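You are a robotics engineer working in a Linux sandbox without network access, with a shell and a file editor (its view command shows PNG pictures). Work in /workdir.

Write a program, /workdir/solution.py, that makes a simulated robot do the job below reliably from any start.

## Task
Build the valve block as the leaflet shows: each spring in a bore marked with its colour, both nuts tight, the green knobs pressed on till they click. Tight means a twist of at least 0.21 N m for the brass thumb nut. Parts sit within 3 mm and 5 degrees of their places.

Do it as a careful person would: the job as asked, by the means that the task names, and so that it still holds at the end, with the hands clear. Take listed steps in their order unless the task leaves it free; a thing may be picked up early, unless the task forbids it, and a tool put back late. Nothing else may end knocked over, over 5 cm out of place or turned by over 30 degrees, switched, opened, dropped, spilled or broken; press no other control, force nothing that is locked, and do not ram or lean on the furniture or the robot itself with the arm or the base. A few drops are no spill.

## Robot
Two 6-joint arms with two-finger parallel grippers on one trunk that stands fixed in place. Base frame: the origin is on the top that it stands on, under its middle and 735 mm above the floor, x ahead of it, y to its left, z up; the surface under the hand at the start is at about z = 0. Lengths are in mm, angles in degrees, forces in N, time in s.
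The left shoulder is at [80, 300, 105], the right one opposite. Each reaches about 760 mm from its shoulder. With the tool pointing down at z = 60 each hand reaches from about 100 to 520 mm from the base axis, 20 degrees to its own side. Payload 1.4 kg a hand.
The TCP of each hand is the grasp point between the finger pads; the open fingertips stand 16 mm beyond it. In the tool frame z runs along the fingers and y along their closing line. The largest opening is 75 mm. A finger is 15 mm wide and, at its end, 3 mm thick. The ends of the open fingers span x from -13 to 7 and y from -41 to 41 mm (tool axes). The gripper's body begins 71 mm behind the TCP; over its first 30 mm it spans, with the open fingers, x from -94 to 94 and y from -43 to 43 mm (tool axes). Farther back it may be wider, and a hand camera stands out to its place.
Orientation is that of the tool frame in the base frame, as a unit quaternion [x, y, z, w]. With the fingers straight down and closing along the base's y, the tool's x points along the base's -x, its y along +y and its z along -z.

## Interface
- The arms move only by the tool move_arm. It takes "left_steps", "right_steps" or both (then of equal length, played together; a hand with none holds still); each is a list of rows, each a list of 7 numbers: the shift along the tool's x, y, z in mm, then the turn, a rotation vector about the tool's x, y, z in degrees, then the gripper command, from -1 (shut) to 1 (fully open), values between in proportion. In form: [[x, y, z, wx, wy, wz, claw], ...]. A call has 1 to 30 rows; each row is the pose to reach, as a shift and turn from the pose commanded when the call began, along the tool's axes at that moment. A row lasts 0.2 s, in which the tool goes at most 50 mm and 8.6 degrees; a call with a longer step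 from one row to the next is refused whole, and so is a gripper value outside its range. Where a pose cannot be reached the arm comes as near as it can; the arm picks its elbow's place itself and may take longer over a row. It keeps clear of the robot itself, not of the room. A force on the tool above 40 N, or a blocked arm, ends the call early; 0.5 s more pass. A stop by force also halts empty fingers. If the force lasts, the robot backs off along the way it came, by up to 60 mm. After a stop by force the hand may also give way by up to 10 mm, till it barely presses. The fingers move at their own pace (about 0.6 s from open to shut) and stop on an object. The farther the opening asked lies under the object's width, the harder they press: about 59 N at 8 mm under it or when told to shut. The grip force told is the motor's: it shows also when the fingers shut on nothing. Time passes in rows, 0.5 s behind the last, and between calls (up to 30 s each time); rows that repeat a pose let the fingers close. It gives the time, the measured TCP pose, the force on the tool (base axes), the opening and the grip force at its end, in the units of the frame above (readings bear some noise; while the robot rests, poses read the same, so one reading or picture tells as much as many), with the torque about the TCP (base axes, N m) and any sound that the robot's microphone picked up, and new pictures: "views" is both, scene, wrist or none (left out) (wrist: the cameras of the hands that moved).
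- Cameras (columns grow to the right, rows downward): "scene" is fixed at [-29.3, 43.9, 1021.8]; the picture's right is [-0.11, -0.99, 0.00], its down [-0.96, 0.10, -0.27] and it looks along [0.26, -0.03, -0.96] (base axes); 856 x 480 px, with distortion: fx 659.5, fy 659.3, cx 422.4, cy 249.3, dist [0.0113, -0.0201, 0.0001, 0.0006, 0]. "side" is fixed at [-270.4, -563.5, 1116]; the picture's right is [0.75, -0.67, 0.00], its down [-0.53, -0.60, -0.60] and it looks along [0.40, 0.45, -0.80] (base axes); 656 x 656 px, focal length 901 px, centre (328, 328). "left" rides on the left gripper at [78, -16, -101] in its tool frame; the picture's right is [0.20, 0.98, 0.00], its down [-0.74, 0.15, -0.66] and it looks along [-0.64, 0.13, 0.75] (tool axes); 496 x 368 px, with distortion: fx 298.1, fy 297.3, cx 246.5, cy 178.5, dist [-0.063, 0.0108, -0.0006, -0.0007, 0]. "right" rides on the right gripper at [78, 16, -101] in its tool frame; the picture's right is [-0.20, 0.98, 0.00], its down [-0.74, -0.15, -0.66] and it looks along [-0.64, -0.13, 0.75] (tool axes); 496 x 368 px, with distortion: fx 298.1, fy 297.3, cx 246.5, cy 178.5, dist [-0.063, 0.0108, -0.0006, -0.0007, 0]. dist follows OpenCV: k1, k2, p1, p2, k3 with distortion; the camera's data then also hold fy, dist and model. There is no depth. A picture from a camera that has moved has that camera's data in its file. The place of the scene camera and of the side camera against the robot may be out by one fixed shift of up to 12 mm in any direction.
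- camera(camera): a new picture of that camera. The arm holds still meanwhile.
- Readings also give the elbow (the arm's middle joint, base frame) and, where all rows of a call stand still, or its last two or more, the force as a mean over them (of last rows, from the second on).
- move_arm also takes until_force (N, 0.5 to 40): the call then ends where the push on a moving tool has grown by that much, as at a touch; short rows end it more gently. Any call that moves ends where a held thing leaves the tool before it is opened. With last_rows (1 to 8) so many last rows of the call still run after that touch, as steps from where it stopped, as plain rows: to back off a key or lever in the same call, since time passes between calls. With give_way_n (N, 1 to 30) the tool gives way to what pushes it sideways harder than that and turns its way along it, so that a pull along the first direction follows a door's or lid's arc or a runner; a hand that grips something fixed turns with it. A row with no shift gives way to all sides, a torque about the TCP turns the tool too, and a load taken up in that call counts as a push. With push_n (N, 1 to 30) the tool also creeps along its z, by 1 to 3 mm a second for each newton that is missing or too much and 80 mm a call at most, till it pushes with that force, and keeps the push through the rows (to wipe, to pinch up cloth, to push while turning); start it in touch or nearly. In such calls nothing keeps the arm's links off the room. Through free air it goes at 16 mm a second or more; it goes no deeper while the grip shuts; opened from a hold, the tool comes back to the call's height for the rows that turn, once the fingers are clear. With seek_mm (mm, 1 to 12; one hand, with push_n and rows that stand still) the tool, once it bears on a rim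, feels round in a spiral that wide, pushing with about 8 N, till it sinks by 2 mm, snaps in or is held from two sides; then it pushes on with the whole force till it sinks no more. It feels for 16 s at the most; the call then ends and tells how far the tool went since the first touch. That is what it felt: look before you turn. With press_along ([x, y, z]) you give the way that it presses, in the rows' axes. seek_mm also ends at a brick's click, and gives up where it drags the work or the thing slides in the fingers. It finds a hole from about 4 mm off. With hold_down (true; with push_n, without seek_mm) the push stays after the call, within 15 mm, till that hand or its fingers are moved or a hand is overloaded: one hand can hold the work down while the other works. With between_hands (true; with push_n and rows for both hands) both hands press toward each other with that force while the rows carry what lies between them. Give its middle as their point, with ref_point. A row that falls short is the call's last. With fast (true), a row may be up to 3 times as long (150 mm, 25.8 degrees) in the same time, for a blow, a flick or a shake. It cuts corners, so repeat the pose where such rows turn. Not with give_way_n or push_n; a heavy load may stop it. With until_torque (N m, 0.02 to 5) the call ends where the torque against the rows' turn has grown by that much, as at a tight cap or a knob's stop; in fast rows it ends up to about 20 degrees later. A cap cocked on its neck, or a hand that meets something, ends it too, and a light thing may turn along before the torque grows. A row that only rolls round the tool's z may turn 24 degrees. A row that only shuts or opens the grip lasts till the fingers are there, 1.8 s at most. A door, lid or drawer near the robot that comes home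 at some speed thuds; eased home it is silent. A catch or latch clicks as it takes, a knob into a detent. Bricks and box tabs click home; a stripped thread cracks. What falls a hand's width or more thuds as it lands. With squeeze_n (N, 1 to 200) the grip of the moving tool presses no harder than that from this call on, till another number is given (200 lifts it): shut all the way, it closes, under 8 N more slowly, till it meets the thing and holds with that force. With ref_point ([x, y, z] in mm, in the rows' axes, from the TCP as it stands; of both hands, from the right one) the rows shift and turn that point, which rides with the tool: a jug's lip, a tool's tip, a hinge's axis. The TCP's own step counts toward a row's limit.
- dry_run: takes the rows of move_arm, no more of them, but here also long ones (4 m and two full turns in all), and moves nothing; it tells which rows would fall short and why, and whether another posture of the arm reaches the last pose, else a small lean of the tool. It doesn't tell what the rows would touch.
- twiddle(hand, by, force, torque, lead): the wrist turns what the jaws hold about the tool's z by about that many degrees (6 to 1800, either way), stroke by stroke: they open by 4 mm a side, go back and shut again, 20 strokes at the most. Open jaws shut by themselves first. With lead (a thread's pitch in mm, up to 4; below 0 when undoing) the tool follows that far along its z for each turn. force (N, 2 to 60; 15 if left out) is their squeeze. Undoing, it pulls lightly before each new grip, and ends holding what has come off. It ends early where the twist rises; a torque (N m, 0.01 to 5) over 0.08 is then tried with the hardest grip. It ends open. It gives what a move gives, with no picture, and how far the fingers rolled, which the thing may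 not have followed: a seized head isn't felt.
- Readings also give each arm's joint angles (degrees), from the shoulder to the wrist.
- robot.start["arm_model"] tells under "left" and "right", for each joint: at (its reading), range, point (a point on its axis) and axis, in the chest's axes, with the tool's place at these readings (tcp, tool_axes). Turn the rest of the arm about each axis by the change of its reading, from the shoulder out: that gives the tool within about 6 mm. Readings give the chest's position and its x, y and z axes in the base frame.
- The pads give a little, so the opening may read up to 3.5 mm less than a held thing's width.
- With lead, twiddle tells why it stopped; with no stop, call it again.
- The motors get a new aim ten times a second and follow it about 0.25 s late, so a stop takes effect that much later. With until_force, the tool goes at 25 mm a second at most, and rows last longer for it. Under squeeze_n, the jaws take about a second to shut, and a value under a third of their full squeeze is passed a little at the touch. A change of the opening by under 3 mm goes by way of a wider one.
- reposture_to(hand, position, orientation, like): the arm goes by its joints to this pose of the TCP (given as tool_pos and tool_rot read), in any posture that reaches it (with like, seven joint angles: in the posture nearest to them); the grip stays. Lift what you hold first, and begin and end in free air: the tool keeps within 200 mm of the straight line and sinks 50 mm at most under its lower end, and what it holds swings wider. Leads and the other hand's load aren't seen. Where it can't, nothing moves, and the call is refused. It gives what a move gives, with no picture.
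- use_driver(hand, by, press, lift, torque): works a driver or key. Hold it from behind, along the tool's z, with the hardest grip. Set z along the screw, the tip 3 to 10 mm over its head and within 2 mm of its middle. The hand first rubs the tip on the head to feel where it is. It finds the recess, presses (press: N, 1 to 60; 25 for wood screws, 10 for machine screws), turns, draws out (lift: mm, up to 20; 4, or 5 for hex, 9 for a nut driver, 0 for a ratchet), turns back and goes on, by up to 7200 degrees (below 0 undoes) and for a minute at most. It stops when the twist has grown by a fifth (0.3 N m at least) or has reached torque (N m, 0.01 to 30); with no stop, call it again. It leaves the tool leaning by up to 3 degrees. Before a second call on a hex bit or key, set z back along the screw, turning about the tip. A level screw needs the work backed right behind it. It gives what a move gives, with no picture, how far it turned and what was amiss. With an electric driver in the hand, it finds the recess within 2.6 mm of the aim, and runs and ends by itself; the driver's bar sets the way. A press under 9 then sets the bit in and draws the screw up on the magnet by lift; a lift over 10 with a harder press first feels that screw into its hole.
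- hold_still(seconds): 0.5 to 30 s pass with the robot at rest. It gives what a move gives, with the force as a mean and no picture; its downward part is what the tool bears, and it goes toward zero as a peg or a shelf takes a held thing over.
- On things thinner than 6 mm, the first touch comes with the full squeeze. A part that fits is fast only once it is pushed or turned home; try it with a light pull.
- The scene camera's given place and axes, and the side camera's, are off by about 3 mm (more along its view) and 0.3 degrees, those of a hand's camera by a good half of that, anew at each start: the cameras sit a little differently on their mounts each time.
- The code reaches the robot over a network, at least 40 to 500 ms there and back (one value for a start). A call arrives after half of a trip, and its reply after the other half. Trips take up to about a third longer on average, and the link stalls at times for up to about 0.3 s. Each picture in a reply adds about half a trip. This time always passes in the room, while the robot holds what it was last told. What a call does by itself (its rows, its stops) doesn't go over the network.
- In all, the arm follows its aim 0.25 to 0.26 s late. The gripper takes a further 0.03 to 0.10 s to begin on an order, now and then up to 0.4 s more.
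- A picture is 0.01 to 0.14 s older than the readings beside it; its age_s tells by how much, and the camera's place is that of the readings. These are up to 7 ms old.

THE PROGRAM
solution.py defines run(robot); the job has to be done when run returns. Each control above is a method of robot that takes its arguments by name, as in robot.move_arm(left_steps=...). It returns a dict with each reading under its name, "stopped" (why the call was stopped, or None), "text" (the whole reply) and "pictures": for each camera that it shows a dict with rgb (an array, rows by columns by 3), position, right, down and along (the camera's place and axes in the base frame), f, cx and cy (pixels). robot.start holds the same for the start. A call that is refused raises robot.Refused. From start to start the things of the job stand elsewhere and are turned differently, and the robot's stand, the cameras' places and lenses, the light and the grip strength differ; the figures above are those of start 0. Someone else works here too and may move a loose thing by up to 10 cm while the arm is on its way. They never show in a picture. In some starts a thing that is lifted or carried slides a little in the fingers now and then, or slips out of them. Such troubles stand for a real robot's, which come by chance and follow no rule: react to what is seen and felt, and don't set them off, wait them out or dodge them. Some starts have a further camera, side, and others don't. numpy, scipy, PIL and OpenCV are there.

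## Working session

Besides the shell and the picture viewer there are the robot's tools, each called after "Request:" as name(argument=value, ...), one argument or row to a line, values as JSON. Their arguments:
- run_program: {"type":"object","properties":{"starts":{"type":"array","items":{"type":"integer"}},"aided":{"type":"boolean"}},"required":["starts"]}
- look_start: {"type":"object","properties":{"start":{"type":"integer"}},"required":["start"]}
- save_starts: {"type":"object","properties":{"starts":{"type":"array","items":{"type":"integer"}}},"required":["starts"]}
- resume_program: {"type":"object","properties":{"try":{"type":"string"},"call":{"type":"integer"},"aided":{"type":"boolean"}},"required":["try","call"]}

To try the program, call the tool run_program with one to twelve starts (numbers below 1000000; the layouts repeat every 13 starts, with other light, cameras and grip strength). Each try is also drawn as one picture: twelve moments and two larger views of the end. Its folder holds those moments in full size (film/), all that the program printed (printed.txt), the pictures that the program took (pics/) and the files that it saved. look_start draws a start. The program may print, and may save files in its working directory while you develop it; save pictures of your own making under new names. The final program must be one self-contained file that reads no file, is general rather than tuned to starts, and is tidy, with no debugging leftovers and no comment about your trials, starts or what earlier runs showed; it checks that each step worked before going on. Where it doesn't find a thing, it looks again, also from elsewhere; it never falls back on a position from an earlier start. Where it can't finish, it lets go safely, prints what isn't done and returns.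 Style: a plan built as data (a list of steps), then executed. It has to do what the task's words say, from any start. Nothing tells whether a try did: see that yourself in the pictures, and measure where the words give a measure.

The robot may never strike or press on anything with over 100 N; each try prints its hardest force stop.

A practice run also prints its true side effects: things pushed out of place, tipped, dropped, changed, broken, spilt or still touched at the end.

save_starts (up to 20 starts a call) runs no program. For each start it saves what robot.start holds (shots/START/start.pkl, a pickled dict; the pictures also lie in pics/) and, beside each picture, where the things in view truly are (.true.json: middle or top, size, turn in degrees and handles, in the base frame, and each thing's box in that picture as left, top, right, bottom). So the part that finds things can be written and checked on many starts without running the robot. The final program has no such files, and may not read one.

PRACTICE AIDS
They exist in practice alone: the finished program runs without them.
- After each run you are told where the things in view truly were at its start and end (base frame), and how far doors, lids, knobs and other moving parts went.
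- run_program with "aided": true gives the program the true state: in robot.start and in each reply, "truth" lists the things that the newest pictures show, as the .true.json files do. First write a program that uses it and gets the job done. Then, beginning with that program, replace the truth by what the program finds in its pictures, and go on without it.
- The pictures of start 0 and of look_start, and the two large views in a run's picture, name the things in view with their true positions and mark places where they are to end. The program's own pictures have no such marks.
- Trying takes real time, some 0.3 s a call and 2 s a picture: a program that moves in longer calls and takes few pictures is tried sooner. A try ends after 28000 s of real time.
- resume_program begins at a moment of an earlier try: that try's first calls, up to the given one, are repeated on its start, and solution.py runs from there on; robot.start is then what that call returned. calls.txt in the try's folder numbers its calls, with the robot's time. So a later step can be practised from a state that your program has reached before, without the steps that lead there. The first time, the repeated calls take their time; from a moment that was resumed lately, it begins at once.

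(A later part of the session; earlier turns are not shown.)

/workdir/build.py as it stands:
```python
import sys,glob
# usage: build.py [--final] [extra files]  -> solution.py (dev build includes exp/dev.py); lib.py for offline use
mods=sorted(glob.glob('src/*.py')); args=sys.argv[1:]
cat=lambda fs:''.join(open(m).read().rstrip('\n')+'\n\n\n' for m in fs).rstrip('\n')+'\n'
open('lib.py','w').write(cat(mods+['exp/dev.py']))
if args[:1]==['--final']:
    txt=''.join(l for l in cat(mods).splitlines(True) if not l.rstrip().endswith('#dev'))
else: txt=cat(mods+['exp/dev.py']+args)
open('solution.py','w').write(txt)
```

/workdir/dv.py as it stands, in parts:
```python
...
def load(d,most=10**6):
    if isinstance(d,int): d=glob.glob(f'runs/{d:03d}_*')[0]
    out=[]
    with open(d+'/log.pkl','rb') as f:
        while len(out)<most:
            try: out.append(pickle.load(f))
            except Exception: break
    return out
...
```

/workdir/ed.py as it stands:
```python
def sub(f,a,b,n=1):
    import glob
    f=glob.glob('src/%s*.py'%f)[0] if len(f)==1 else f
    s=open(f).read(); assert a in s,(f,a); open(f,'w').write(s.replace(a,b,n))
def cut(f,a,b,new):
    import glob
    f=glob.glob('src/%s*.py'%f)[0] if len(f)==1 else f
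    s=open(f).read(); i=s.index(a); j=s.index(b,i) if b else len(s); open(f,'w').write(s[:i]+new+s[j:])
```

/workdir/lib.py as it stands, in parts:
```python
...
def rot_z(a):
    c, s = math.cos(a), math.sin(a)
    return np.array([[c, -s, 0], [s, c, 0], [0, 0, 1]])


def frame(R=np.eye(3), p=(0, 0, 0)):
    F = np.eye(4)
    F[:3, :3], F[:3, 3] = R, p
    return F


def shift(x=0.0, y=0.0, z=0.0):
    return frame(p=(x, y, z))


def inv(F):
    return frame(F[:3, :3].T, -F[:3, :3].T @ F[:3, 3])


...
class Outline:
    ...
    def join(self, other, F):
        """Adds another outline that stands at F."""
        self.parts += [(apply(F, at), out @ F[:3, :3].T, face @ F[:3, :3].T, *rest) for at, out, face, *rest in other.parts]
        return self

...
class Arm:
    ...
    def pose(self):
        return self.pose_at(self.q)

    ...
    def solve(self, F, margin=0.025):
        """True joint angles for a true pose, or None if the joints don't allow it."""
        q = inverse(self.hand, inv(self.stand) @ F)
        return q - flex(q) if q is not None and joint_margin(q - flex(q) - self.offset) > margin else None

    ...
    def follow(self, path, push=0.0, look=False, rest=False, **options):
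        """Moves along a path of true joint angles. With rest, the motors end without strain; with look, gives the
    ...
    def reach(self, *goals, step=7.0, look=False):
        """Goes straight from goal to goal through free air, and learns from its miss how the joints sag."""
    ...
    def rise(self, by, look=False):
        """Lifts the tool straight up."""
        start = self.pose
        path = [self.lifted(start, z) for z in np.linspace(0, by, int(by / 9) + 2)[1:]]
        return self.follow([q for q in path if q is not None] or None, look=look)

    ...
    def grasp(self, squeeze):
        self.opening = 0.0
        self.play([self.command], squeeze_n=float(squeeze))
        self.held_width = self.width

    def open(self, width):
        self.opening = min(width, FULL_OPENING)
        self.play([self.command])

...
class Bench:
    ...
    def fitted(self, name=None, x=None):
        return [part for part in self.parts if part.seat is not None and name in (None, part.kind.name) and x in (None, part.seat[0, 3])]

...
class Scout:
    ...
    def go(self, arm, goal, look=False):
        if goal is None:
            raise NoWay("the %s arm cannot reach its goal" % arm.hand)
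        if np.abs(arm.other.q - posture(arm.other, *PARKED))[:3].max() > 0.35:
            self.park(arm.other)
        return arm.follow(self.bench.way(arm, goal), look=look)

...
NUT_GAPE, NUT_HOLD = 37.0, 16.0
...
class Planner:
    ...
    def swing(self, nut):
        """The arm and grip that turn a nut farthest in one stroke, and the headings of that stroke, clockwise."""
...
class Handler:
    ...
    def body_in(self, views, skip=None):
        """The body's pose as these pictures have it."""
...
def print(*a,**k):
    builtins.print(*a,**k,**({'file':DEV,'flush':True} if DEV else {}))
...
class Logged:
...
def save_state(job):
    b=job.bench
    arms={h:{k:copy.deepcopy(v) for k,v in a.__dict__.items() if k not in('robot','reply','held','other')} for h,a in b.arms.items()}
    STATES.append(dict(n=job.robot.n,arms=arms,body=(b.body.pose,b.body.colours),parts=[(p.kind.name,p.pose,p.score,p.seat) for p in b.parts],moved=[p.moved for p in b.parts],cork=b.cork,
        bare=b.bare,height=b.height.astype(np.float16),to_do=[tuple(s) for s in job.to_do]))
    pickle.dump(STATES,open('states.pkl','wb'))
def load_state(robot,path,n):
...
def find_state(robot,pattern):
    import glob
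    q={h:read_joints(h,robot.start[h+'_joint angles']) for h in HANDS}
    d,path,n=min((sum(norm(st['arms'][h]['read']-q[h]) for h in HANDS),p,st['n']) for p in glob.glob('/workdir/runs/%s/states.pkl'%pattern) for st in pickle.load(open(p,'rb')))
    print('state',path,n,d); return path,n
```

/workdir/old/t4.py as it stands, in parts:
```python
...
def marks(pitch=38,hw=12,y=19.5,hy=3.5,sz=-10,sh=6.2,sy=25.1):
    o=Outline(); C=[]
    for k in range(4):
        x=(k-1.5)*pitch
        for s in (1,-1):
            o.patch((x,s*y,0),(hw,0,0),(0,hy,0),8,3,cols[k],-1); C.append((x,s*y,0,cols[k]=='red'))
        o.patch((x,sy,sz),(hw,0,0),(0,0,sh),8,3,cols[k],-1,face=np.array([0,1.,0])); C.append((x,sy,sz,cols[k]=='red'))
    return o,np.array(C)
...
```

View /workdir/v/a.png

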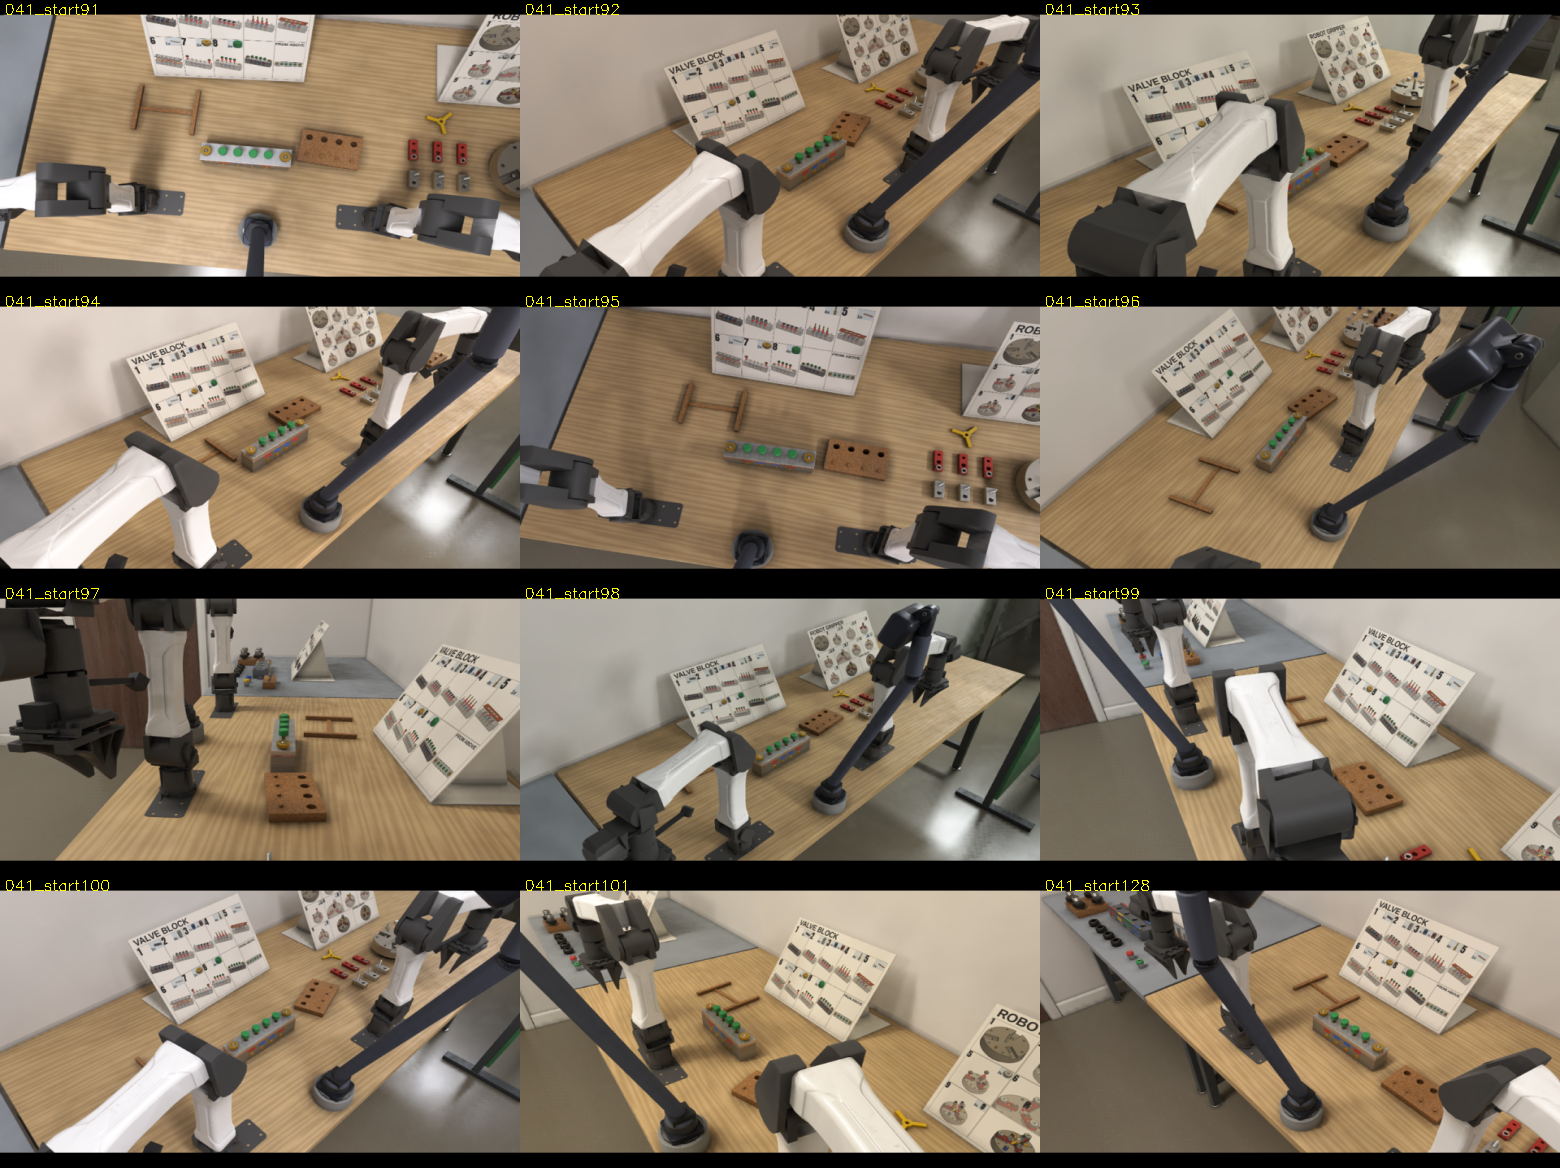

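```bash
cd /workdir && cat > exp/e26.py <<'E'


def run(robot):
    robot=Logged(robot); path,n=find_state(robot,'041_start93'); job=load_state(robot,path,n); save_state(job)
    b,H,sc=job.bench,job.handler,job.scout
    for nut,way in zip(b.fitted('nut'),(-1,1)):
        arm,grip,yaws=job.planner.swing(nut); y0=yaws[len(yaws)//2]
        axis=b.body.pose@shift(nut.seat[0,3],0,NUT_HOLD)
        held=lambda yaw,rise=0.:axis@frame(rot_z(yaw),(0,0,rise))@inv(grip)
        arm.opening=NUT_GAPE; view=sc.go(arm,arm.solve(held(y0,22)),look=True)
        axis=H.body_in(view)@shift(nut.seat[0,3],0,NUT_HOLD); arm.reach(held(y0,22),held(y0))
        def series(tag,way,count):
            q5=arm.read[5]; out=[]
            for k in range(1,count):
                arm.follow([arm.solve(held(y0+way*0.015*k),0.0)]*2)
                out.append('%.1f/%.2f'%(np.degrees(arm.read[5]-q5),arm.reply[arm.hand+'_torque'][2]))
            builtins.print(tag,'x',nut.seat[0,3],'way',way,'w',arm.width,' '.join(out))
        series('free',way,6); arm.reach(held(y0))
        arm.grasp(200.); series('held',way,9 if way<0 else 22)
        arm.follow([arm.q],rest=True); arm.open(NUT_GAPE); arm.rise(30)
E
python3 build.py exp/e26.py; python3 - <<'E'
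import pickle
print([s['n'] for s in pickle.load(open('/workdir/runs/041_start93/states.pkl','rb'))][-4:])
E
```

```text
[608, 624, 639, 652]
```

Request:
resume_program(
  try="041_start93",
  call=652,
)

```text
start 93: the program ran to its end; ended at 1719 s after 55 calls; force stops 0; side effects: none; picture: runs/042_start93/film.png
truly, at the start (base frame, mm): valve liner middle [194.0, 35.0, 22.0], turned 84.0 degrees; valve spring middle [248.0, -204.0, 29.0], turned -91.0 degrees; valve spool middle [301.0, -165.0, 37.0], turned -91.0 degrees; valve liner middle [209.0, 164.0, 22.0], turned 97.0 degrees; valve spring middle [249.0, -164.0, 29.0], turned -91.0 degrees; valve spool middle [300.0, -205.0, 37.0], turned -91.0 degrees; valve liner middle [322.0, 37.0, 22.0], turned -25.0 degrees; valve spring middle [248.0, -244.0, 29.0], turned -91.0 degrees; valve spool middle [300.0, -245.0, 37.0], turned -91.0 degrees; valve liner middle [420.0, 58.0, 22.0], turned 78.0 degrees; valve spring middle [247.0, -284.0, 29.0], turned -91.0 degrees; valve spool middle [299.0, -285.0, 37.0], turned -91.0 degrees; fibre gasket middle [315.0, 262.0, 15.0], turned -85.0 degrees; valve cover middle [418.0, -101.0, 6.0], turned -77.0 degrees; spool knob middle [329.0, -44.0, 8.0], turned -169.0 degrees; spool knob middle [496.0, -324.0, 8.0], turned 12.0 degrees
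truly, at the end (base frame, mm): valve liner middle [260.0, 19.0, 30.0], turned -16.0 degrees; valve spring middle [260.0, -56.0, 17.0], turned -120.0 degrees; valve spool middle [260.0, -57.0, 58.0], turned -122.0 degrees; valve liner middle [260.0, -57.0, 30.0], turned 37.0 degrees; valve spring middle [260.0, -18.0, 17.0], turned -120.0 degrees; valve spool middle [260.0, -19.0, 58.0], turned -121.0 degrees; valve liner middle [261.0, 57.0, 30.0], turned 5.0 degrees; valve spring middle [261.0, 19.0, 17.0], turned -111.0 degrees; valve spool middle [261.0, 18.0, 58.0], turned 69.0 degrees; valve liner middle [260.0, -19.0, 30.0], turned 98.0 degrees; valve spring middle [261.0, 57.0, 17.0], turned 68.0 degrees; valve spool middle [261.0, 58.0, 58.0], turned 84.0 degrees; fibre gasket middle [260.0, 0.0, 51.0], turned -90.0 degrees; valve cover middle [260.0, 0.0, 58.0], turned -90.0 degrees; spool knob middle [260.0, -19.0, 88.0], turned 152.0 degrees; spool knob middle [261.0, 18.0, 88.0], turned 12.0 degrees
free x -100.0 way -1 w 36.5 -1.0/0.05 -2.0/-0.01 -2.8/0.01 -3.3/-0.01 -4.3/-0.01
held x -100.0 way -1 w 27.0 -0.1/0.09 -0.2/0.20 -0.4/0.22 -0.5/0.29 -0.9/0.37 -1.4/0.44 -2.0/0.42 -2.6/0.46
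free x 100.0 way 1 w 36.7 0.7/0.00 1.6/-0.01 2.2/-0.04 2.9/-0.02 3.5/-0.01
held x 100.0 way 1 w 26.5 0.1/-0.09 0.2/-0.12 0.5/-0.27 0.8/-0.31 1.2/-0.32 1.8/-0.32 2.6/-0.27 3.6/-0.31 4.5/-0.26 5.5/-0.25 6.3/-0.20 6.9/-0.23 8.0/-0.21 8.6/-0.19 9.6/-0.20 10.5/-0.13 11.1/-0.18 12.0/-0.13 12.9/-0.15 13.7/-0.12 14.4/-0.11
```

```bash
cd /workdir; python3 - <<'E'
from ed import *
s=open('src/a_geom.py').read()
if not s.startswith('"""'):
    open('src/a_geom.py','w').write('''"""Builds the valve block: liners, springs, spools, gasket, cover, thumb nuts and knobs.

The hands' cameras find the body and the parts, and calibrate the arms on the body's colour marks. make_plan lists the
steps, and Job carries them out: it checks each one, and looks again and tries anew where one did not work.
Lengths are in mm, angles in radians and forces in N; a pose is a 4 x 4 matrix, in the base frame unless told otherwise.
"""
'''+s)
E
python3 build.py --final && python3 lint.py && cp solution.py old/final_043.py && sed -n '/^# ---.* the job/,$p' solution.py | sed -n '1,60p;130,175p'; grep -n -B1 -A1 '^\s*$' solution.py | grep -c . ; python3 - <<'E'
import re
s=open('/workdir/solution.py').read()
print([m.start() for m in re.finditer(r'\n\n\n\n',s)], [s[m.start()-60:m.end()+30] for m in re.finditer(r':\n\n',s)])
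print([l for l in s.splitlines() if '#' in l])
E
```

```text
unused top []
unused local liner_crown {'eye'}
unused local gasket_outline {'eye'}
unused local cover_crown {'eye'}
long lines [] lines 2484
[]
['print("%s the %s: %s" % (step.action, step.kind, trouble))', 'print("While standing clear:", trouble)', 'print("The valve block is built.")', 'print("Stopped: %s. Not done: %s." % (trouble, left))']
channels {'light': 12, 'red': 6, 'green': 2, 'blue': 3, 'brass': 8, 'redness': 2, 'greenness': 5, 'blueness': 2, 'brassness': 8, 'warmth': 5, 'sheen': 5, 'wood': 4, 'cork': 3, 'orange': 2, 'steel': 3, 'ringed': 2}
# ---------------------------------------------------------------- the job

Step = collections.namedtuple("Step", "action kind x")
ATTEMPTS = 8


def make_plan(colours):
    """The leaflet's order; x is the place along the body."""
    return ([Step("put in", "liner", x) for x in BORES]
            + [Step("put in", colour + " spring", x) for x, colour in zip(BORES, colours)]
            + [Step("put in", "spool", x) for x in BORES]
            + [Step("lay on", "gasket", 0.0), Step("lay on", "cover", 0.0)]
            + [Step("screw on", "nut", x) for x in STUDS]
            + [Step("press on", "knob", x) for x in BORES])


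class Job:
    """Carries the plan out, and tries a step again, after a new look at the bench, where it didn't work."""

    def __init__(self, robot):
        self.faults = (Trouble, robot.Refused, ArithmeticError, LookupError, TypeError, ValueError, cv2.error)
        self.bench = Bench({hand: Arm(robot, hand) for hand in HANDS})
        self.scout = Scout(self.bench)
        self.handler = Handler(self.scout)
        self.planner = self.handler.planner
        self.actions = {"put in": self.assemble, "lay on": self.assemble, "press on": self.assemble, "screw on": self.screw_on}
        self.to_do = []

    def execute(self, plan):
        self.to_do = list(plan)
        while self.to_do:
            self.attempt(self.to_do[0])
            self.to_do.pop(0)

    def attempt(self, step):
        look_again = False
        for attempt in range(ATTEMPTS):
            try:
                if attempt:
                    self.free_hands(step.x)
                if look_again:
                    self.scout.survey_again(7.0 * (attempt % 3))
                    self.check_seat(KINDS[step.kind], step.x)
                return self.actions[step.action](KINDS[step.kind], step.x)
            except self.faults as trouble:
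                print("%s the %s: %s" % (step.action, step.kind, trouble))
                look_again = not isinstance(trouble, Hitch)
        raise Trouble("could not %s the %s" % (step.action, step.kind))

    def check_seat(self, kind, x):
        """Takes a missing part for fitted if it shows in its seat."""
        if self.scout.misses(kind) and not self.bench.fitted(kind.name, x):
            part = Part(kind, None)
            part.fit(self.bench.body, x, kind.home)
            self.bench.parts += [part] * self.handler.is_seated(part)

    def assemble(self, kind, x):
        view = None
        if not self.bench.fitted(kind.name, x):
            view = self.handler.fit_in(self.fetch(kind, x), x)
        """Sets down what a hand still holds."""
        for arm in self.bench.arms.values():
            if arm.held:
                places = (self.planner.free_place(arm, arm.held, arm.grip, *wish) for wish in ((x,), (None,), (None, 0.0)))
                place = next((place for place in places if place is not None), None)
                if place is None:
                    raise Trouble("there is no place to set the %s down" % arm.held.kind.name)
                self.handler.set_down(arm, place)
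            elif arm.opening < arm.width - 3:
                arm.open(arm.width + 8)

    def stand_clear(self):
        for act in [self.free_hands] + [functools.partial(self.scout.park, arm) for arm in self.bench.arms.values()]:
            try:
                act()
            except self.faults as trouble:
                print("While standing clear:", trouble)


def run(robot):
    job = Job(robot)
    try:
        job.scout.survey()
        job.execute(make_plan(job.bench.body.colours))
        print("The valve block is built.")
    except job.faults as trouble:
        left = ", ".join("%s the %s" % (step.action, step.kind) for step in job.to_do) or "the whole job"
        print("Stopped: %s. Not done: %s." % (trouble, left))
    job.stand_clear()
1339
[] []
['# ---------------------------------------------------------------- geometry', '# ---------------------------------------------------------------- kinematics', '# ---------------------------------------------------------------- pictures', '# ---------------------------------------------------------------- fitting outlines to edges', '# ---------------------------------------------------------------- room to move', "# A finger's cross sections in the tool frame: z, front x, back x, thickness.", '# ---------------------------------------------------------------- one arm', '# ---------------------------------------------------------------- the valve body', '# Its frame lies in the middle of its top face, x along the row of bores, z up.', '# ---------------------------------------------------------------- calibrating the arms on what they see', "# An arm's errors: six joint offsets, the shift (3) and tilt (2) of its stand, and the shift and turn of its camera.", '# ----------------------------------------------------------------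 searching the bench', '# ---------------------------------------------------------------- the parts', "# A part's frame lies in the middle of its foot, z up.", '# ---------------------------------------------------------------- the bench, and ways across it', '# ---------------------------------------------------------------- looking round', "# Postures of the left arm in degrees, without its first joint; the right arm's are their mirror images.", '# ---------------------------------------------------------------- choosing how to hold a part', '# ---------------------------------------------------------------- picking, fitting and checking', '    # ------------------------------------------------------------ seeing', '    # ------------------------------------------------------------ picking and setting down', '    # ------------------------------------------------------------ fitting', '    # ------------------------------------------------------------ screwing', '# ---------------------------------------------------------------- the job']
```

Request:
run_program(
  starts=[104,105,106,107,108,109,110,111,112,113,114,116],
)

```text
start 104: the program ran to its end; ended at 2328 s after 779 calls; force stops 0; side effects: none; picture: runs/043_start104/film.png
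truly, at the start (base frame, mm): valve liner middle [322.0, 127.0, 22.0], turned -74.0 degrees; valve spring middle [230.0, -148.0, 29.0], turned -95.0 degrees; valve spool middle [286.0, -114.0, 37.0], turned -95.0 degrees; valve liner middle [376.0, -85.0, 22.0], turned 2.0 degrees; valve spring middle [234.0, -109.0, 29.0], turned -95.0 degrees; valve spool middle [282.0, -153.0, 37.0], turned -95.0 degrees; valve liner middle [226.0, 389.0, 22.0], turned -151.0 degrees; valve spring middle [227.0, -188.0, 29.0], turned -95.0 degrees; valve spool middle [278.0, -193.0, 37.0], turned -95.0 degrees; valve liner middle [307.0, 34.0, 22.0], turned -86.0 degrees; valve spring middle [223.0, -228.0, 29.0], turned -95.0 degrees; valve spool middle [275.0, -233.0, 37.0], turned -95.0 degrees; fibre gasket middle [297.0, 285.0, 15.0], turned -92.0 degrees; valve cover middle [238.0, 251.0, 21.0], turned 178.0 degrees; spool knob middle [224.0, 231.0, 8.0], turned -61.0 degrees; spool knob middle [-17.0, -150.0, 8.0], turned -164.0 degrees
truly, at the end (base frame, mm): valve spring middle [210.0, -8.0, 17.0], turned -136.0 degrees; valve spool middle [210.0, 31.0, 58.0], turned 35.0 degrees; valve liner middle [210.0, 31.0, 30.0], turned -28.0 degrees; valve spring middle [209.0, 31.0, 17.0], turned -149.0 degrees; valve spool middle [210.0, 107.0, 58.0], turned -106.0 degrees; valve liner middle [210.0, 107.0, 30.0], turned 179.0 degrees; valve spring middle [211.0, 69.0, 17.0], turned -124.0 degrees; valve spool middle [210.0, 69.0, 58.0], turned 49.0 degrees; valve liner middle [210.0, 69.0, 30.0], turned -76.0 degrees; valve spring middle [210.0, 106.0, 17.0], turned 64.0 degrees; valve spool middle [210.0, -7.0, 58.0], turned -116.0 degrees; fibre gasket middle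 [210.0, 49.0, 51.0], turned -90.0 degrees; valve cover middle [210.0, 50.0, 58.0], turned 90.0 degrees; spool knob middle [210.0, -7.0, 88.0], turned -53.0 degrees; spool knob middle [210.0, 69.0, 88.0], turned -154.0 degrees; spool knob middle [210.0, 31.0, 88.0], turned 10.0 degrees
put in the spool: the spool slipped out of the right hand
lay on the gasket: the gasket slipped out of the left hand
The valve block is built.

start 105: the program ran to its end; ended at 1738 s after 632 calls; force stops 0; side effects: none; picture: runs/043_start105/film.png
truly, at the start (base frame, mm): valve liner middle [281.0, 170.0, 22.0], turned -31.0 degrees; valve spring middle [284.0, -321.0, 29.0], turned -71.0 degrees; valve spool middle [320.0, -266.0, 37.0], turned -71.0 degrees; valve liner middle [329.0, -170.0, 22.0], turned -123.0 degrees; valve spring middle [271.0, -283.0, 29.0], turned -71.0 degrees; valve spool middle [333.0, -304.0, 37.0], turned -71.0 degrees; valve liner middle [58.0, 131.0, 22.0], turned 140.0 degrees; valve spring middle [296.0, -359.0, 29.0], turned -71.0 degrees; valve spool middle [346.0, -342.0, 37.0], turned -71.0 degrees; valve liner middle [221.0, 251.0, 22.0], turned -178.0 degrees; valve spring middle [309.0, -396.0, 29.0], turned -71.0 degrees; valve spool middle [359.0, -380.0, 37.0], turned -71.0 degrees; fibre gasket middle [349.0, 151.0, 21.0], turned -86.0 degrees; valve cover middle [311.0, 325.0, 15.0], turned -96.0 degrees; spool knob middle [73.0, -172.0, 8.0], turned 173.0 degrees; spool knob middle [475.0, -447.0, 8.0], turned -56.0 degrees
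truly, at the end (base frame, mm): valve liner middle [260.0, -81.0, 30.0], turned -171.0 degrees; valve spring middle [261.0, -43.0, 17.0], turned -65.0 degrees; valve spool middle [260.0, -119.0, 58.0], turned -81.0 degrees; valve liner middle [260.0, -157.0, 30.0], turned -152.0 degrees; valve spring middle [259.0, -81.0, 17.0], turned -81.0 degrees; valve spool middle [261.0, -43.0, 58.0], turned -71.0 degrees; valve liner middle [260.0, -119.0, 30.0], turned -19.0 degrees; valve spring middle [259.0, -118.0, 17.0], turned -85.0 degrees; valve spool middle [260.0, -81.0, 58.0], turned -61.0 degrees; valve liner middle [261.0, -43.0, 30.0], turned 15.0 degrees; valve spring middle [259.0, -156.0, 17.0], turned -77.0 degrees; valve spool middle [260.0, -157.0, 58.0], turned -60.0 degrees; fibre gasket middle [260.0, -100.0, 51.0], turned -90.0 degrees; valve cover middle [260.0, -100.0, 58.0], turned 90.0 degrees; spool knob middle [260.0, -81.0, 88.0], turned -88.0 degrees; spool knob middle [260.0, -119.0, 88.0], turned -37.0 degrees
The valve block is built.

start 106: the program ran to its end; ended at 1502 s after 610 calls; force stops 0; side effects: none; picture: runs/043_start106/film.png
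truly, at the start (base frame, mm): valve liner middle [194.0, 35.0, 22.0], turned 84.0 degrees; valve spring middle [248.0, -204.0, 29.0], turned -91.0 degrees; valve spool middle [301.0, -165.0, 37.0], turned -91.0 degrees; valve liner middle [209.0, 164.0, 22.0], turned 97.0 degrees; valve spring middle [249.0, -164.0, 29.0], turned -91.0 degrees; valve spool middle [300.0, -205.0, 37.0], turned -91.0 degrees; valve liner middle [322.0, 37.0, 22.0], turned -25.0 degrees; valve spring middle [248.0, -244.0, 29.0], turned -91.0 degrees; valve spool middle [300.0, -245.0, 37.0], turned -91.0 degrees; valve liner middle [420.0, 58.0, 22.0], turned 78.0 degrees; valve spring middle [247.0, -284.0, 29.0], turned -91.0 degrees; valve spool middle [299.0, -285.0, 37.0], turned -91.0 degrees; fibre gasket middle [315.0, 262.0, 15.0], turned -85.0 degrees; valve cover middle [418.0, -101.0, 6.0], turned -77.0 degrees; spool knob middle [329.0, -44.0, 8.0], turned -169.0 degrees; spool knob middle [496.0, -324.0, 8.0], turned 12.0 degrees
truly, at the end (base frame, mm): valve liner middle [260.0, -19.0, 30.0], turned -7.0 degrees; valve spool middle [261.0, 57.0, 58.0], turned 39.0 degrees; valve liner middle [260.0, 19.0, 30.0], turned 117.0 degrees; valve spring middle [260.0, 19.0, 17.0], turned -116.0 degrees; valve spool middle [260.0, 19.0, 58.0], turned 59.0 degrees; valve liner middle [260.0, -57.0, 30.0], turned -6.0 degrees; valve spool middle [260.0, -57.0, 58.0], turned -101.0 degrees; valve liner middle [261.0, 57.0, 30.0], turned 98.0 degrees; valve spring middle [259.0, -57.0, 17.0], turned -91.0 degrees; valve spool middle [260.0, -20.0, 58.0], turned -101.0 degrees; fibre gasket middle [260.0, -1.0, 51.0], turned -90.0 degrees; valve cover middle [260.0, 0.0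, 58.0], turned -90.0 degrees; spool knob middle [260.0, -20.0, 88.0], turned 151.0 degrees; spool knob middle [260.0, 19.0, 88.0], turned 11.0 degrees; spool knob middle [260.0, -57.0, 88.0], turned -162.0 degrees; spool knob middle [261.0, 57.0, 88.0], turned 16.0 degrees
The valve block is built.

start 107: the program ran to its end; ended at 2157 s after 709 calls; force stops 0; side effects: none; picture: runs/043_start107/film.png
truly, at the start (base frame, mm): valve liner middle [241.0, 325.0, 22.0], turned 129.0 degrees; valve spring middle [342.0, -278.0, 29.0], turned -92.0 degrees; valve spool middle [395.0, -240.0, 37.0], turned -92.0 degrees; valve liner middle [360.0, -166.0, 22.0], turned 48.0 degrees; valve spring middle [343.0, -239.0, 29.0], turned -92.0 degrees; valve spool middle [394.0, -280.0, 37.0], turned -92.0 degrees; valve liner middle [151.0, 167.0, 22.0], turned 164.0 degrees; valve spring middle [341.0, -318.0, 29.0], turned -92.0 degrees; valve spool middle [393.0, -320.0, 37.0], turned -92.0 degrees; valve liner middle [481.0, -142.0, 22.0], turned 90.0 degrees; valve spring middle [339.0, -358.0, 29.0], turned -92.0 degrees; valve spool middle [391.0, -360.0, 37.0], turned -92.0 degrees; fibre gasket middle [334.0, 103.0, 15.0], turned -88.0 degrees; valve cover middle [322.0, 186.0, 22.0], turned -151.0 degrees; spool knob middle [347.0, -436.0, 8.0], turned -144.0 degrees; spool knob middle [438.0, -17.0, 8.0], turned 119.0 degrees
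truly, at the end (base frame, mm): valve liner middle [260.0, -119.0, 30.0], turned -61.0 degrees; valve spring middle [259.0, -157.0, 17.0], turned -92.0 degrees; valve spool middle [260.0, -157.0, 58.0], turned -102.0 degrees; valve liner middle [260.0, -157.0, 30.0], turned 28.0 degrees; valve spring middle [260.0, -82.0, 17.0], turned -111.0 degrees; valve spool middle [260.0, -43.0, 58.0], turned -92.0 degrees; valve liner middle [260.0, -43.0, 30.0], turned 34.0 degrees; valve spring middle [259.0, -119.0, 17.0], turned -92.0 degrees; valve spool middle [260.0, -81.0, 58.0], turned -92.0 degrees; valve liner middle [260.0, -81.0, 30.0], turned -39.0 degrees; valve spring middle [260.0, -43.0, 17.0], turned -81.0 degrees; valve spool middle [260.0, -119.0, 58.0], turned -82.0 degrees; fibre gasket middle [259.0, -100.0, 51.0], turned -90.0 degrees; valve cover middle [260.0, -100.0, 58.0], turned 90.0 degrees; spool knob middle [260.0, -157.0, 88.0], turned 151.0 degrees; spool knob middle [260.0, -43.0, 88.0], turned -21.0 degrees
press on the knob: the knob is not where it was
The valve block is built.

start 108: the program ran to its end; ended at 2207 s after 833 calls; force stops 0; side effects: none; picture: runs/043_start108/film.png
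truly, at the start (base frame, mm): valve liner middle [431.0, 64.0, 22.0], turned -148.0 degrees; valve spring middle [269.0, -207.0, 29.0], turned -94.0 degrees; valve spool middle [324.0, -170.0, 37.0], turned -94.0 degrees; valve liner middle [331.0, -36.0, 22.0], turned 67.0 degrees; valve spring middle [272.0, -167.0, 29.0], turned -94.0 degrees; valve spool middle [321.0, -210.0, 37.0], turned -94.0 degrees; valve liner middle [145.0, 259.0, 22.0], turned -118.0 degrees; valve spring middle [267.0, -247.0, 29.0], turned -94.0 degrees; valve spool middle [319.0, -250.0, 37.0], turned -94.0 degrees; valve liner middle [360.0, 396.0, 22.0], turned 55.0 degrees; valve spring middle [265.0, -287.0, 29.0], turned -94.0 degrees; valve spool middle [316.0, -290.0, 37.0], turned -94.0 degrees; fibre gasket middle [364.0, 189.0, 30.0], turned -91.0 degrees; valve cover middle [446.0, 293.0, 17.0], turned 10.0 degrees; spool knob middle [133.0, 47.0, 8.0], turned -152.0 degrees; spool knob middle [370.0, -109.0, 8.0], turned -90.0 degrees
truly, at the end (base frame, mm): valve liner middle [260.0, 19.0, 30.0], turned -38.0 degrees; valve spring middle [260.0, -57.0, 17.0], turned -113.0 degrees; valve spool middle [260.0, -19.0, 58.0], turned -104.0 degrees; valve spring middle [260.0, -19.0, 17.0], turned -123.0 degrees; valve spool middle [260.0, -57.0, 58.0], turned -104.0 degrees; valve liner middle [260.0, -57.0, 30.0], turned 170.0 degrees; valve spring middle [261.0, 19.0, 17.0], turned 60.0 degrees; valve spool middle [260.0, 57.0, 58.0], turned -94.0 degrees; valve liner middle [260.0, -19.0, 30.0], turned 36.0 degrees; valve spring middle [259.0, 58.0, 17.0], turned -84.0 degrees; valve spool middle [260.0, 19.0, 58.0], turned -64.0 degrees; fibre gasket middle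 [261.0, 0.0, 51.0], turned -90.0 degrees; valve cover middle [260.0, 0.0, 58.0], turned -90.0 degrees; spool knob middle [260.0, 57.0, 88.0], turned -82.0 degrees; spool knob middle [260.0, -19.0, 88.0], turned -121.0 degrees; spool knob middle [260.0, -57.0, 88.0], turned -152.0 degrees
put in the liner: the liner would not go in
lay on the gasket: the cover slipped out of the left hand
The valve block is built.

start 109: the program ran to its end; ended at 1561 s after 627 calls; force stops 0; side effects: none; picture: runs/043_start109/film.png
truly, at the start (base frame, mm): valve liner middle [173.0, -152.0, 22.0], turned 137.0 degrees; valve spring middle [252.0, -412.0, 29.0], turned -105.0 degrees; valve spool middle [313.0, -387.0, 37.0], turned -105.0 degrees; valve liner middle [404.0, -118.0, 22.0], turned -130.0 degrees; valve spring middle [263.0, -373.0, 29.0], turned -105.0 degrees; valve spool middle [303.0, -426.0, 37.0], turned -105.0 degrees; valve liner middle [188.0, -38.0, 22.0], turned -126.0 degrees; valve spring middle [242.0, -451.0, 29.0], turned -105.0 degrees; valve spool middle [292.0, -464.0, 37.0], turned -105.0 degrees; valve liner middle [247.0, 139.0, 22.0], turned 95.0 degrees; valve spring middle [232.0, -489.0, 29.0], turned -105.0 degrees; valve spool middle [282.0, -503.0, 37.0], turned -105.0 degrees; fibre gasket middle [343.0, 43.0, 15.0], turned -84.0 degrees; valve cover middle [112.0, 39.0, 6.0], turned 88.0 degrees; spool knob middle [406.0, -473.0, 8.0], turned 165.0 degrees; spool knob middle [204.0, -224.0, 8.0], turned 15.0 degrees
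truly, at the end (base frame, mm): valve liner middle [260.0, -181.0, 30.0], turned 86.0 degrees; valve spring middle [260.0, -256.0, 17.0], turned -67.0 degrees; valve spool middle [260.0, -219.0, 58.0], turned -85.0 degrees; valve liner middle [260.0, -257.0, 30.0], turned -161.0 degrees; valve spring middle [259.0, -219.0, 17.0], turned -85.0 degrees; valve spool middle [261.0, -257.0, 58.0], turned -75.0 degrees; valve liner middle [260.0, -219.0, 30.0], turned 164.0 degrees; valve spring middle [260.0, -182.0, 17.0], turned -66.0 degrees; valve spool middle [261.0, -181.0, 58.0], turned -65.0 degrees; valve liner middle [260.0, -143.0, 30.0], turned 136.0 degrees; valve spring middle [260.0, -143.0, 17.0], turned -55.0 degrees; valve spool middle [260.0, -143.0, 58.0], turned -65.0 degrees; fibre gasket middle [260.0, -200.0, 51.0], turned -90.0 degrees; valve cover middle [260.0, -200.0, 58.0], turned 90.0 degrees; spool knob middle [261.0, -257.0, 88.0], turned -165.0 degrees; spool knob middle [260.0, -143.0, 88.0], turned -136.0 degrees
The valve block is built.

start 110: the program ran to its end; ended at 1533 s after 637 calls; force stops 0; side effects: none; picture: runs/043_start110/film.png
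truly, at the start (base frame, mm): valve liner middle [63.0, -86.0, 22.0], turned 83.0 degrees; valve spring middle [252.0, -301.0, 29.0], turned -84.0 degrees; valve spool middle [299.0, -256.0, 37.0], turned -84.0 degrees; valve liner middle [97.0, 139.0, 22.0], turned 167.0 degrees; valve spring middle [247.0, -261.0, 29.0], turned -84.0 degrees; valve spool middle [303.0, -295.0, 37.0], turned -84.0 degrees; valve liner middle [232.0, 94.0, 22.0], turned 16.0 degrees; valve spring middle [256.0, -341.0, 29.0], turned -84.0 degrees; valve spool middle [308.0, -335.0, 37.0], turned -84.0 degrees; valve liner middle [144.0, 23.0, 22.0], turned -39.0 degrees; valve spring middle [260.0, -380.0, 29.0], turned -84.0 degrees; valve spool middle [312.0, -375.0, 37.0], turned -84.0 degrees; fibre gasket middle [346.0, 123.0, 21.0], turned -94.0 degrees; valve cover middle [320.0, 314.0, 14.0], turned -74.0 degrees; spool knob middle [388.0, -163.0, 8.0], turned -116.0 degrees; spool knob middle [432.0, -440.0, 8.0], turned 112.0 degrees
truly, at the end (base frame, mm): valve liner middle [260.0, -119.0, 30.0], turned 83.0 degrees; valve spring middle [259.0, -44.0, 17.0], turned -83.0 degrees; valve spool middle [260.0, -119.0, 58.0], turned -94.0 degrees; valve liner middle [260.0, -43.0, 30.0], turned 67.0 degrees; valve spring middle [260.0, -80.0, 17.0], turned -94.0 degrees; valve spool middle [260.0, -43.0, 58.0], turned -84.0 degrees; valve liner middle [260.0, -81.0, 30.0], turned 4.0 degrees; valve spring middle [259.0, -120.0, 17.0], turned -70.0 degrees; valve spool middle [260.0, -81.0, 58.0], turned -74.0 degrees; valve liner middle [260.0, -157.0, 30.0], turned -119.0 degrees; valve spring middle [259.0, -157.0, 17.0], turned -65.0 degrees; valve spool middle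 [260.0, -158.0, 58.0], turned -64.0 degrees; fibre gasket middle [260.0, -99.0, 51.0], turned -90.0 degrees; valve cover middle [260.0, -101.0, 58.0], turned -90.0 degrees; spool knob middle [260.0, -158.0, 88.0], turned -136.0 degrees; spool knob middle [260.0, -119.0, 88.0], turned 132.0 degrees
screw on the nut: the right hand lost its grip
The valve block is built.

start 111: the program ran to its end; ended at 1383 s after 607 calls; force stops 0; side effects: none; picture: runs/043_start111/film.png
truly, at the start (base frame, mm): valve liner middle [123.0, 69.0, 22.0], turned 95.0 degrees; valve spring middle [296.0, -311.0, 29.0], turned -85.0 degrees; valve spool middle [344.0, -267.0, 37.0], turned -85.0 degrees; valve liner middle [319.0, -119.0, 22.0], turned -150.0 degrees; valve spring middle [293.0, -272.0, 29.0], turned -85.0 degrees; valve spool middle [348.0, -307.0, 37.0], turned -85.0 degrees; valve liner middle [260.0, 163.0, 22.0], turned -165.0 degrees; valve spring middle [299.0, -351.0, 29.0], turned -85.0 degrees; valve spool middle [351.0, -347.0, 37.0], turned -85.0 degrees; valve liner middle [209.0, 287.0, 22.0], turned 26.0 degrees; valve spring middle [302.0, -391.0, 29.0], turned -85.0 degrees; valve spool middle [354.0, -387.0, 37.0], turned -85.0 degrees; fibre gasket middle [346.0, 199.0, 15.0], turned -98.0 degrees; valve cover middle [428.0, -30.0, 14.0], turned 95.0 degrees; spool knob middle [441.0, -146.0, 8.0], turned -100.0 degrees; spool knob middle [129.0, -178.0, 8.0], turned -24.0 degrees
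truly, at the end (base frame, mm): valve liner middle [260.0, -69.0, 30.0], turned 15.0 degrees; valve spring middle [260.0, -107.0, 17.0], turned -85.0 degrees; valve spool middle [260.0, -107.0, 58.0], turned -96.0 degrees; valve liner middle [260.0, -107.0, 30.0], turned -179.0 degrees; valve spring middle [260.0, -30.0, 17.0], turned -96.0 degrees; valve spool middle [260.0, 7.0, 58.0], turned -85.0 degrees; valve liner middle [260.0, -31.0, 30.0], turned -126.0 degrees; valve spring middle [259.0, -69.0, 17.0], turned -74.0 degrees; valve spool middle [260.0, -69.0, 58.0], turned -75.0 degrees; valve liner middle [260.0, 7.0, 30.0], turned 16.0 degrees; valve spring middle [261.0, 7.0, 17.0], turned -67.0 degrees; valve spool middle [260.0, -31.0, 58.0], turned -65.0 degrees; fibre gasket middle [260.0, -49.0, 51.0], turned -90.0 degrees; valve cover middle [260.0, -50.0, 58.0], turned 90.0 degrees; spool knob middle [260.0, 7.0, 88.0], turned -109.0 degrees; spool knob middle [260.0, -69.0, 88.0], turned -64.0 degrees
The valve block is built.

start 112: the program ran to its end; ended at 1607 s after 622 calls; force stops 0; side effects: none; picture: runs/043_start112/film.png
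truly, at the start (base frame, mm): valve liner middle [223.0, 276.0, 22.0], turned 97.0 degrees; valve spring middle [331.0, -208.0, 29.0], turned -94.0 degrees; valve spool middle [385.0, -172.0, 37.0], turned -94.0 degrees; valve liner middle [272.0, 231.0, 22.0], turned 0.0 degrees; valve spring middle [334.0, -168.0, 29.0], turned -94.0 degrees; valve spool middle [382.0, -212.0, 37.0], turned -94.0 degrees; valve liner middle [180.0, 328.0, 22.0], turned -61.0 degrees; valve spring middle [328.0, -248.0, 29.0], turned -94.0 degrees; valve spool middle [379.0, -252.0, 37.0], turned -94.0 degrees; valve liner middle [495.0, 317.0, 22.0], turned 149.0 degrees; valve spring middle [325.0, -288.0, 29.0], turned -94.0 degrees; valve spool middle [376.0, -292.0, 37.0], turned -94.0 degrees; fibre gasket middle [334.0, 188.0, 15.0], turned -93.0 degrees; valve cover middle [450.0, 25.0, 15.0], turned -94.0 degrees; spool knob middle [416.0, -77.0, 11.0], turned 27.0 degrees; spool knob middle [376.0, -400.0, 8.0], turned -99.0 degrees
truly, at the end (base frame, mm): valve liner middle [260.0, -19.0, 30.0], turned 117.0 degrees; valve spring middle [260.0, 57.0, 17.0], turned -113.0 degrees; valve spool middle [260.0, 57.0, 58.0], turned -105.0 degrees; valve liner middle [260.0, -57.0, 30.0], turned -146.0 degrees; valve spring middle [259.0, -19.0, 17.0], turned -124.0 degrees; valve spool middle [260.0, 19.0, 58.0], turned 56.0 degrees; valve spring middle [260.0, 19.0, 17.0], turned -114.0 degrees; valve spool middle [260.0, -19.0, 58.0], turned -105.0 degrees; valve liner middle [260.0, 57.0, 30.0], turned 60.0 degrees; valve spring middle [259.0, -57.0, 17.0], turned -95.0 degrees; valve spool middle [260.0, -57.0, 58.0], turned -95.0 degrees; fibre gasket middle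 [260.0, -1.0, 51.0], turned -90.0 degrees; valve cover middle [260.0, -1.0, 58.0], turned -90.0 degrees; spool knob middle [260.0, -19.0, 88.0], turned -6.0 degrees; spool knob middle [260.0, 19.0, 88.0], turned -109.0 degrees; spool knob middle [260.0, 57.0, 88.0], turned 38.0 degrees
The valve block is built.

start 113: the program ran to its end; ended at 2011 s after 719 calls; force stops 0; side effects: none; picture: runs/043_start113/film.png
truly, at the start (base frame, mm): valve liner middle [329.0, -1.0, 22.0], turned 5.0 degrees; valve spring middle [254.0, -270.0, 29.0], turned -69.0 degrees; valve spool middle [289.0, -214.0, 37.0], turned -69.0 degrees; valve liner middle [289.0, 455.0, 22.0], turned 94.0 degrees; valve spring middle [240.0, -232.0, 29.0], turned -69.0 degrees; valve spool middle [303.0, -251.0, 37.0], turned -69.0 degrees; valve liner middle [135.0, -19.0, 22.0], turned 22.0 degrees; valve spring middle [268.0, -307.0, 29.0], turned -69.0 degrees; valve spool middle [317.0, -289.0, 37.0], turned -69.0 degrees; valve liner middle [177.0, 125.0, 22.0], turned -51.0 degrees; valve spring middle [282.0, -345.0, 29.0], turned -69.0 degrees; valve spool middle [331.0, -326.0, 37.0], turned -69.0 degrees; fibre gasket middle [337.0, 210.0, 15.0], turned -88.0 degrees; valve cover middle [445.0, 286.0, 20.0], turned -6.0 degrees; spool knob middle [128.0, -250.0, 8.0], turned 59.0 degrees; spool knob middle [384.0, -55.0, 8.0], turned -76.0 degrees
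truly, at the end (base frame, mm): valve liner middle [260.0, 57.0, 30.0], turned 55.0 degrees; valve spring middle [260.0, 56.0, 17.0], turned -79.0 degrees; valve spool middle [260.0, 57.0, 58.0], turned 90.0 degrees; valve liner middle [260.0, -19.0, 30.0], turned 65.0 degrees; valve spring middle [260.0, -19.0, 17.0], turned -89.0 degrees; valve spool middle [260.0, 19.0, 58.0], turned 91.0 degrees; valve liner middle [260.0, 19.0, 30.0], turned -58.0 degrees; valve spring middle [259.0, 19.0, 17.0], turned -69.0 degrees; valve spool middle [260.0, -19.0, 58.0], turned -70.0 degrees; valve liner middle [259.0, -57.0, 30.0], turned -137.0 degrees; valve spring middle [259.0, -57.0, 17.0], turned -64.0 degrees; valve spool middle [260.0, -57.0, 58.0], turned -59.0 degrees; fibre gasket middle [259.0, 0.0, 51.0], turned -90.0 degrees; valve cover middle [260.0, -1.0, 58.0], turned -90.0 degrees; spool knob middle [260.0, -57.0, 88.0], turned -131.0 degrees; spool knob middle [260.0, 57.0, 88.0], turned -126.0 degrees
put in the liner: the liner is not where it was
The valve block is built.

start 114: the program ran to its end; ended at 1370 s after 584 calls; force stops 0; side effects: none; picture: runs/043_start114/film.png
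truly, at the start (base frame, mm): valve liner middle [351.0, 266.0, 22.0], turned 108.0 degrees; valve spring middle [192.0, 28.0, 29.0], turned -70.0 degrees; valve spool middle [227.0, 84.0, 37.0], turned -70.0 degrees; valve liner middle [160.0, 299.0, 22.0], turned 24.0 degrees; valve spring middle [179.0, 66.0, 29.0], turned -70.0 degrees; valve spool middle [241.0, 46.0, 37.0], turned -70.0 degrees; valve liner middle [250.0, 669.0, 22.0], turned -144.0 degrees; valve spring middle [206.0, -9.0, 29.0], turned -70.0 degrees; valve spool middle [255.0, 9.0, 37.0], turned -70.0 degrees; valve liner middle [525.0, 592.0, 22.0], turned 43.0 degrees; valve spring middle [219.0, -47.0, 29.0], turned -70.0 degrees; valve spool middle [268.0, -29.0, 37.0], turned -70.0 degrees; fibre gasket middle [345.0, 535.0, 15.0], turned -82.0 degrees; valve cover middle [151.0, 528.0, 6.0], turned -72.0 degrees; spool knob middle [319.0, 379.0, 8.0], turned -50.0 degrees; spool knob middle [293.0, 156.0, 8.0], turned -87.0 degrees
truly, at the end (base frame, mm): valve liner middle [261.0, 243.0, 30.0], turned 117.0 degrees; valve spring middle [259.0, 357.0, 17.0], turned -10.0 degrees; valve spool middle [260.0, 357.0, 58.0], turned -20.0 degrees; valve liner middle [260.0, 319.0, 30.0], turned -6.0 degrees; valve spring middle [260.0, 280.0, 17.0], turned -10.0 degrees; valve spool middle [260.0, 281.0, 58.0], turned -9.0 degrees; valve liner middle [260.0, 281.0, 30.0], turned 176.0 degrees; valve spring middle [260.0, 318.0, 17.0], turned 0.0 degrees; valve spool middle [261.0, 243.0, 58.0], turned -10.0 degrees; valve liner middle [260.0, 357.0, 30.0], turned 5.0 degrees; valve spring middle [260.0, 243.0, 17.0], turned 0.0 degrees; valve spool middle [260.0, 319.0, 58.0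], turned -40.0 degrees; fibre gasket middle [261.0, 300.0, 51.0], turned 90.0 degrees; valve cover middle [260.0, 300.0, 58.0], turned -90.0 degrees; spool knob middle [260.0, 319.0, 88.0], turned -70.0 degrees; spool knob middle [261.0, 243.0, 88.0], turned -57.0 degrees
The valve block is built.

start 116: the program ran to its end; ended at 1551 s after 636 calls; force stops 0; side effects: none; picture: runs/043_start116/film.png
truly, at the start (base frame, mm): valve liner middle [83.0, 566.0, 22.0], turned 108.0 degrees; valve spring middle [266.0, 143.0, 29.0], turned -92.0 degrees; valve spool middle [319.0, 181.0, 37.0], turned -92.0 degrees; valve liner middle [242.0, 611.0, 22.0], turned -157.0 degrees; valve spring middle [267.0, 183.0, 29.0], turned -92.0 degrees; valve spool middle [318.0, 141.0, 37.0], turned -92.0 degrees; valve liner middle [142.0, 446.0, 22.0], turned 64.0 degrees; valve spring middle [264.0, 103.0, 29.0], turned -92.0 degrees; valve spool middle [316.0, 101.0, 37.0], turned -92.0 degrees; valve liner middle [333.0, 423.0, 22.0], turned -126.0 degrees; valve spring middle [263.0, 63.0, 29.0], turned -92.0 degrees; valve spool middle [315.0, 61.0, 37.0], turned -92.0 degrees; fibre gasket middle [341.0, 595.0, 15.0], turned -91.0 degrees; valve cover middle [413.0, 340.0, 6.0], turned 98.0 degrees; spool knob middle [182.0, 298.0, 8.0], turned 120.0 degrees; spool knob middle [103.0, 136.0, 8.0], turned 151.0 degrees
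truly, at the end (base frame, mm): valve liner middle [260.0, 381.0, 30.0], turned 28.0 degrees; valve spring middle [261.0, 457.0, 17.0], turned -65.0 degrees; valve spool middle [260.0, 381.0, 58.0], turned -73.0 degrees; valve liner middle [260.0, 419.0, 30.0], turned 142.0 degrees; valve spring middle [260.0, 381.0, 17.0], turned -65.0 degrees; valve spool middle [260.0, 343.0, 58.0], turned -62.0 degrees; valve liner middle [260.0, 457.0, 30.0], turned 5.0 degrees; valve spring middle [260.0, 419.0, 17.0], turned -52.0 degrees; valve spool middle [260.0, 457.0, 58.0], turned -82.0 degrees; valve liner middle [260.0, 343.0, 30.0], turned -146.0 degrees; valve spring middle [260.0, 343.0, 17.0], turned -32.0 degrees; valve spool middle [260.0, 419.0, 58.0], turned 18.0 degrees; fibre gasket middle [260.0, 401.0, 51.0], turned -90.0 degrees; valve cover middle [261.0, 400.0, 58.0], turned -90.0 degrees; spool knob middle [260.0, 381.0, 88.0], turned -161.0 degrees; spool knob middle [260.0, 343.0, 88.0], turned -169.0 degrees
The valve block is built.
```

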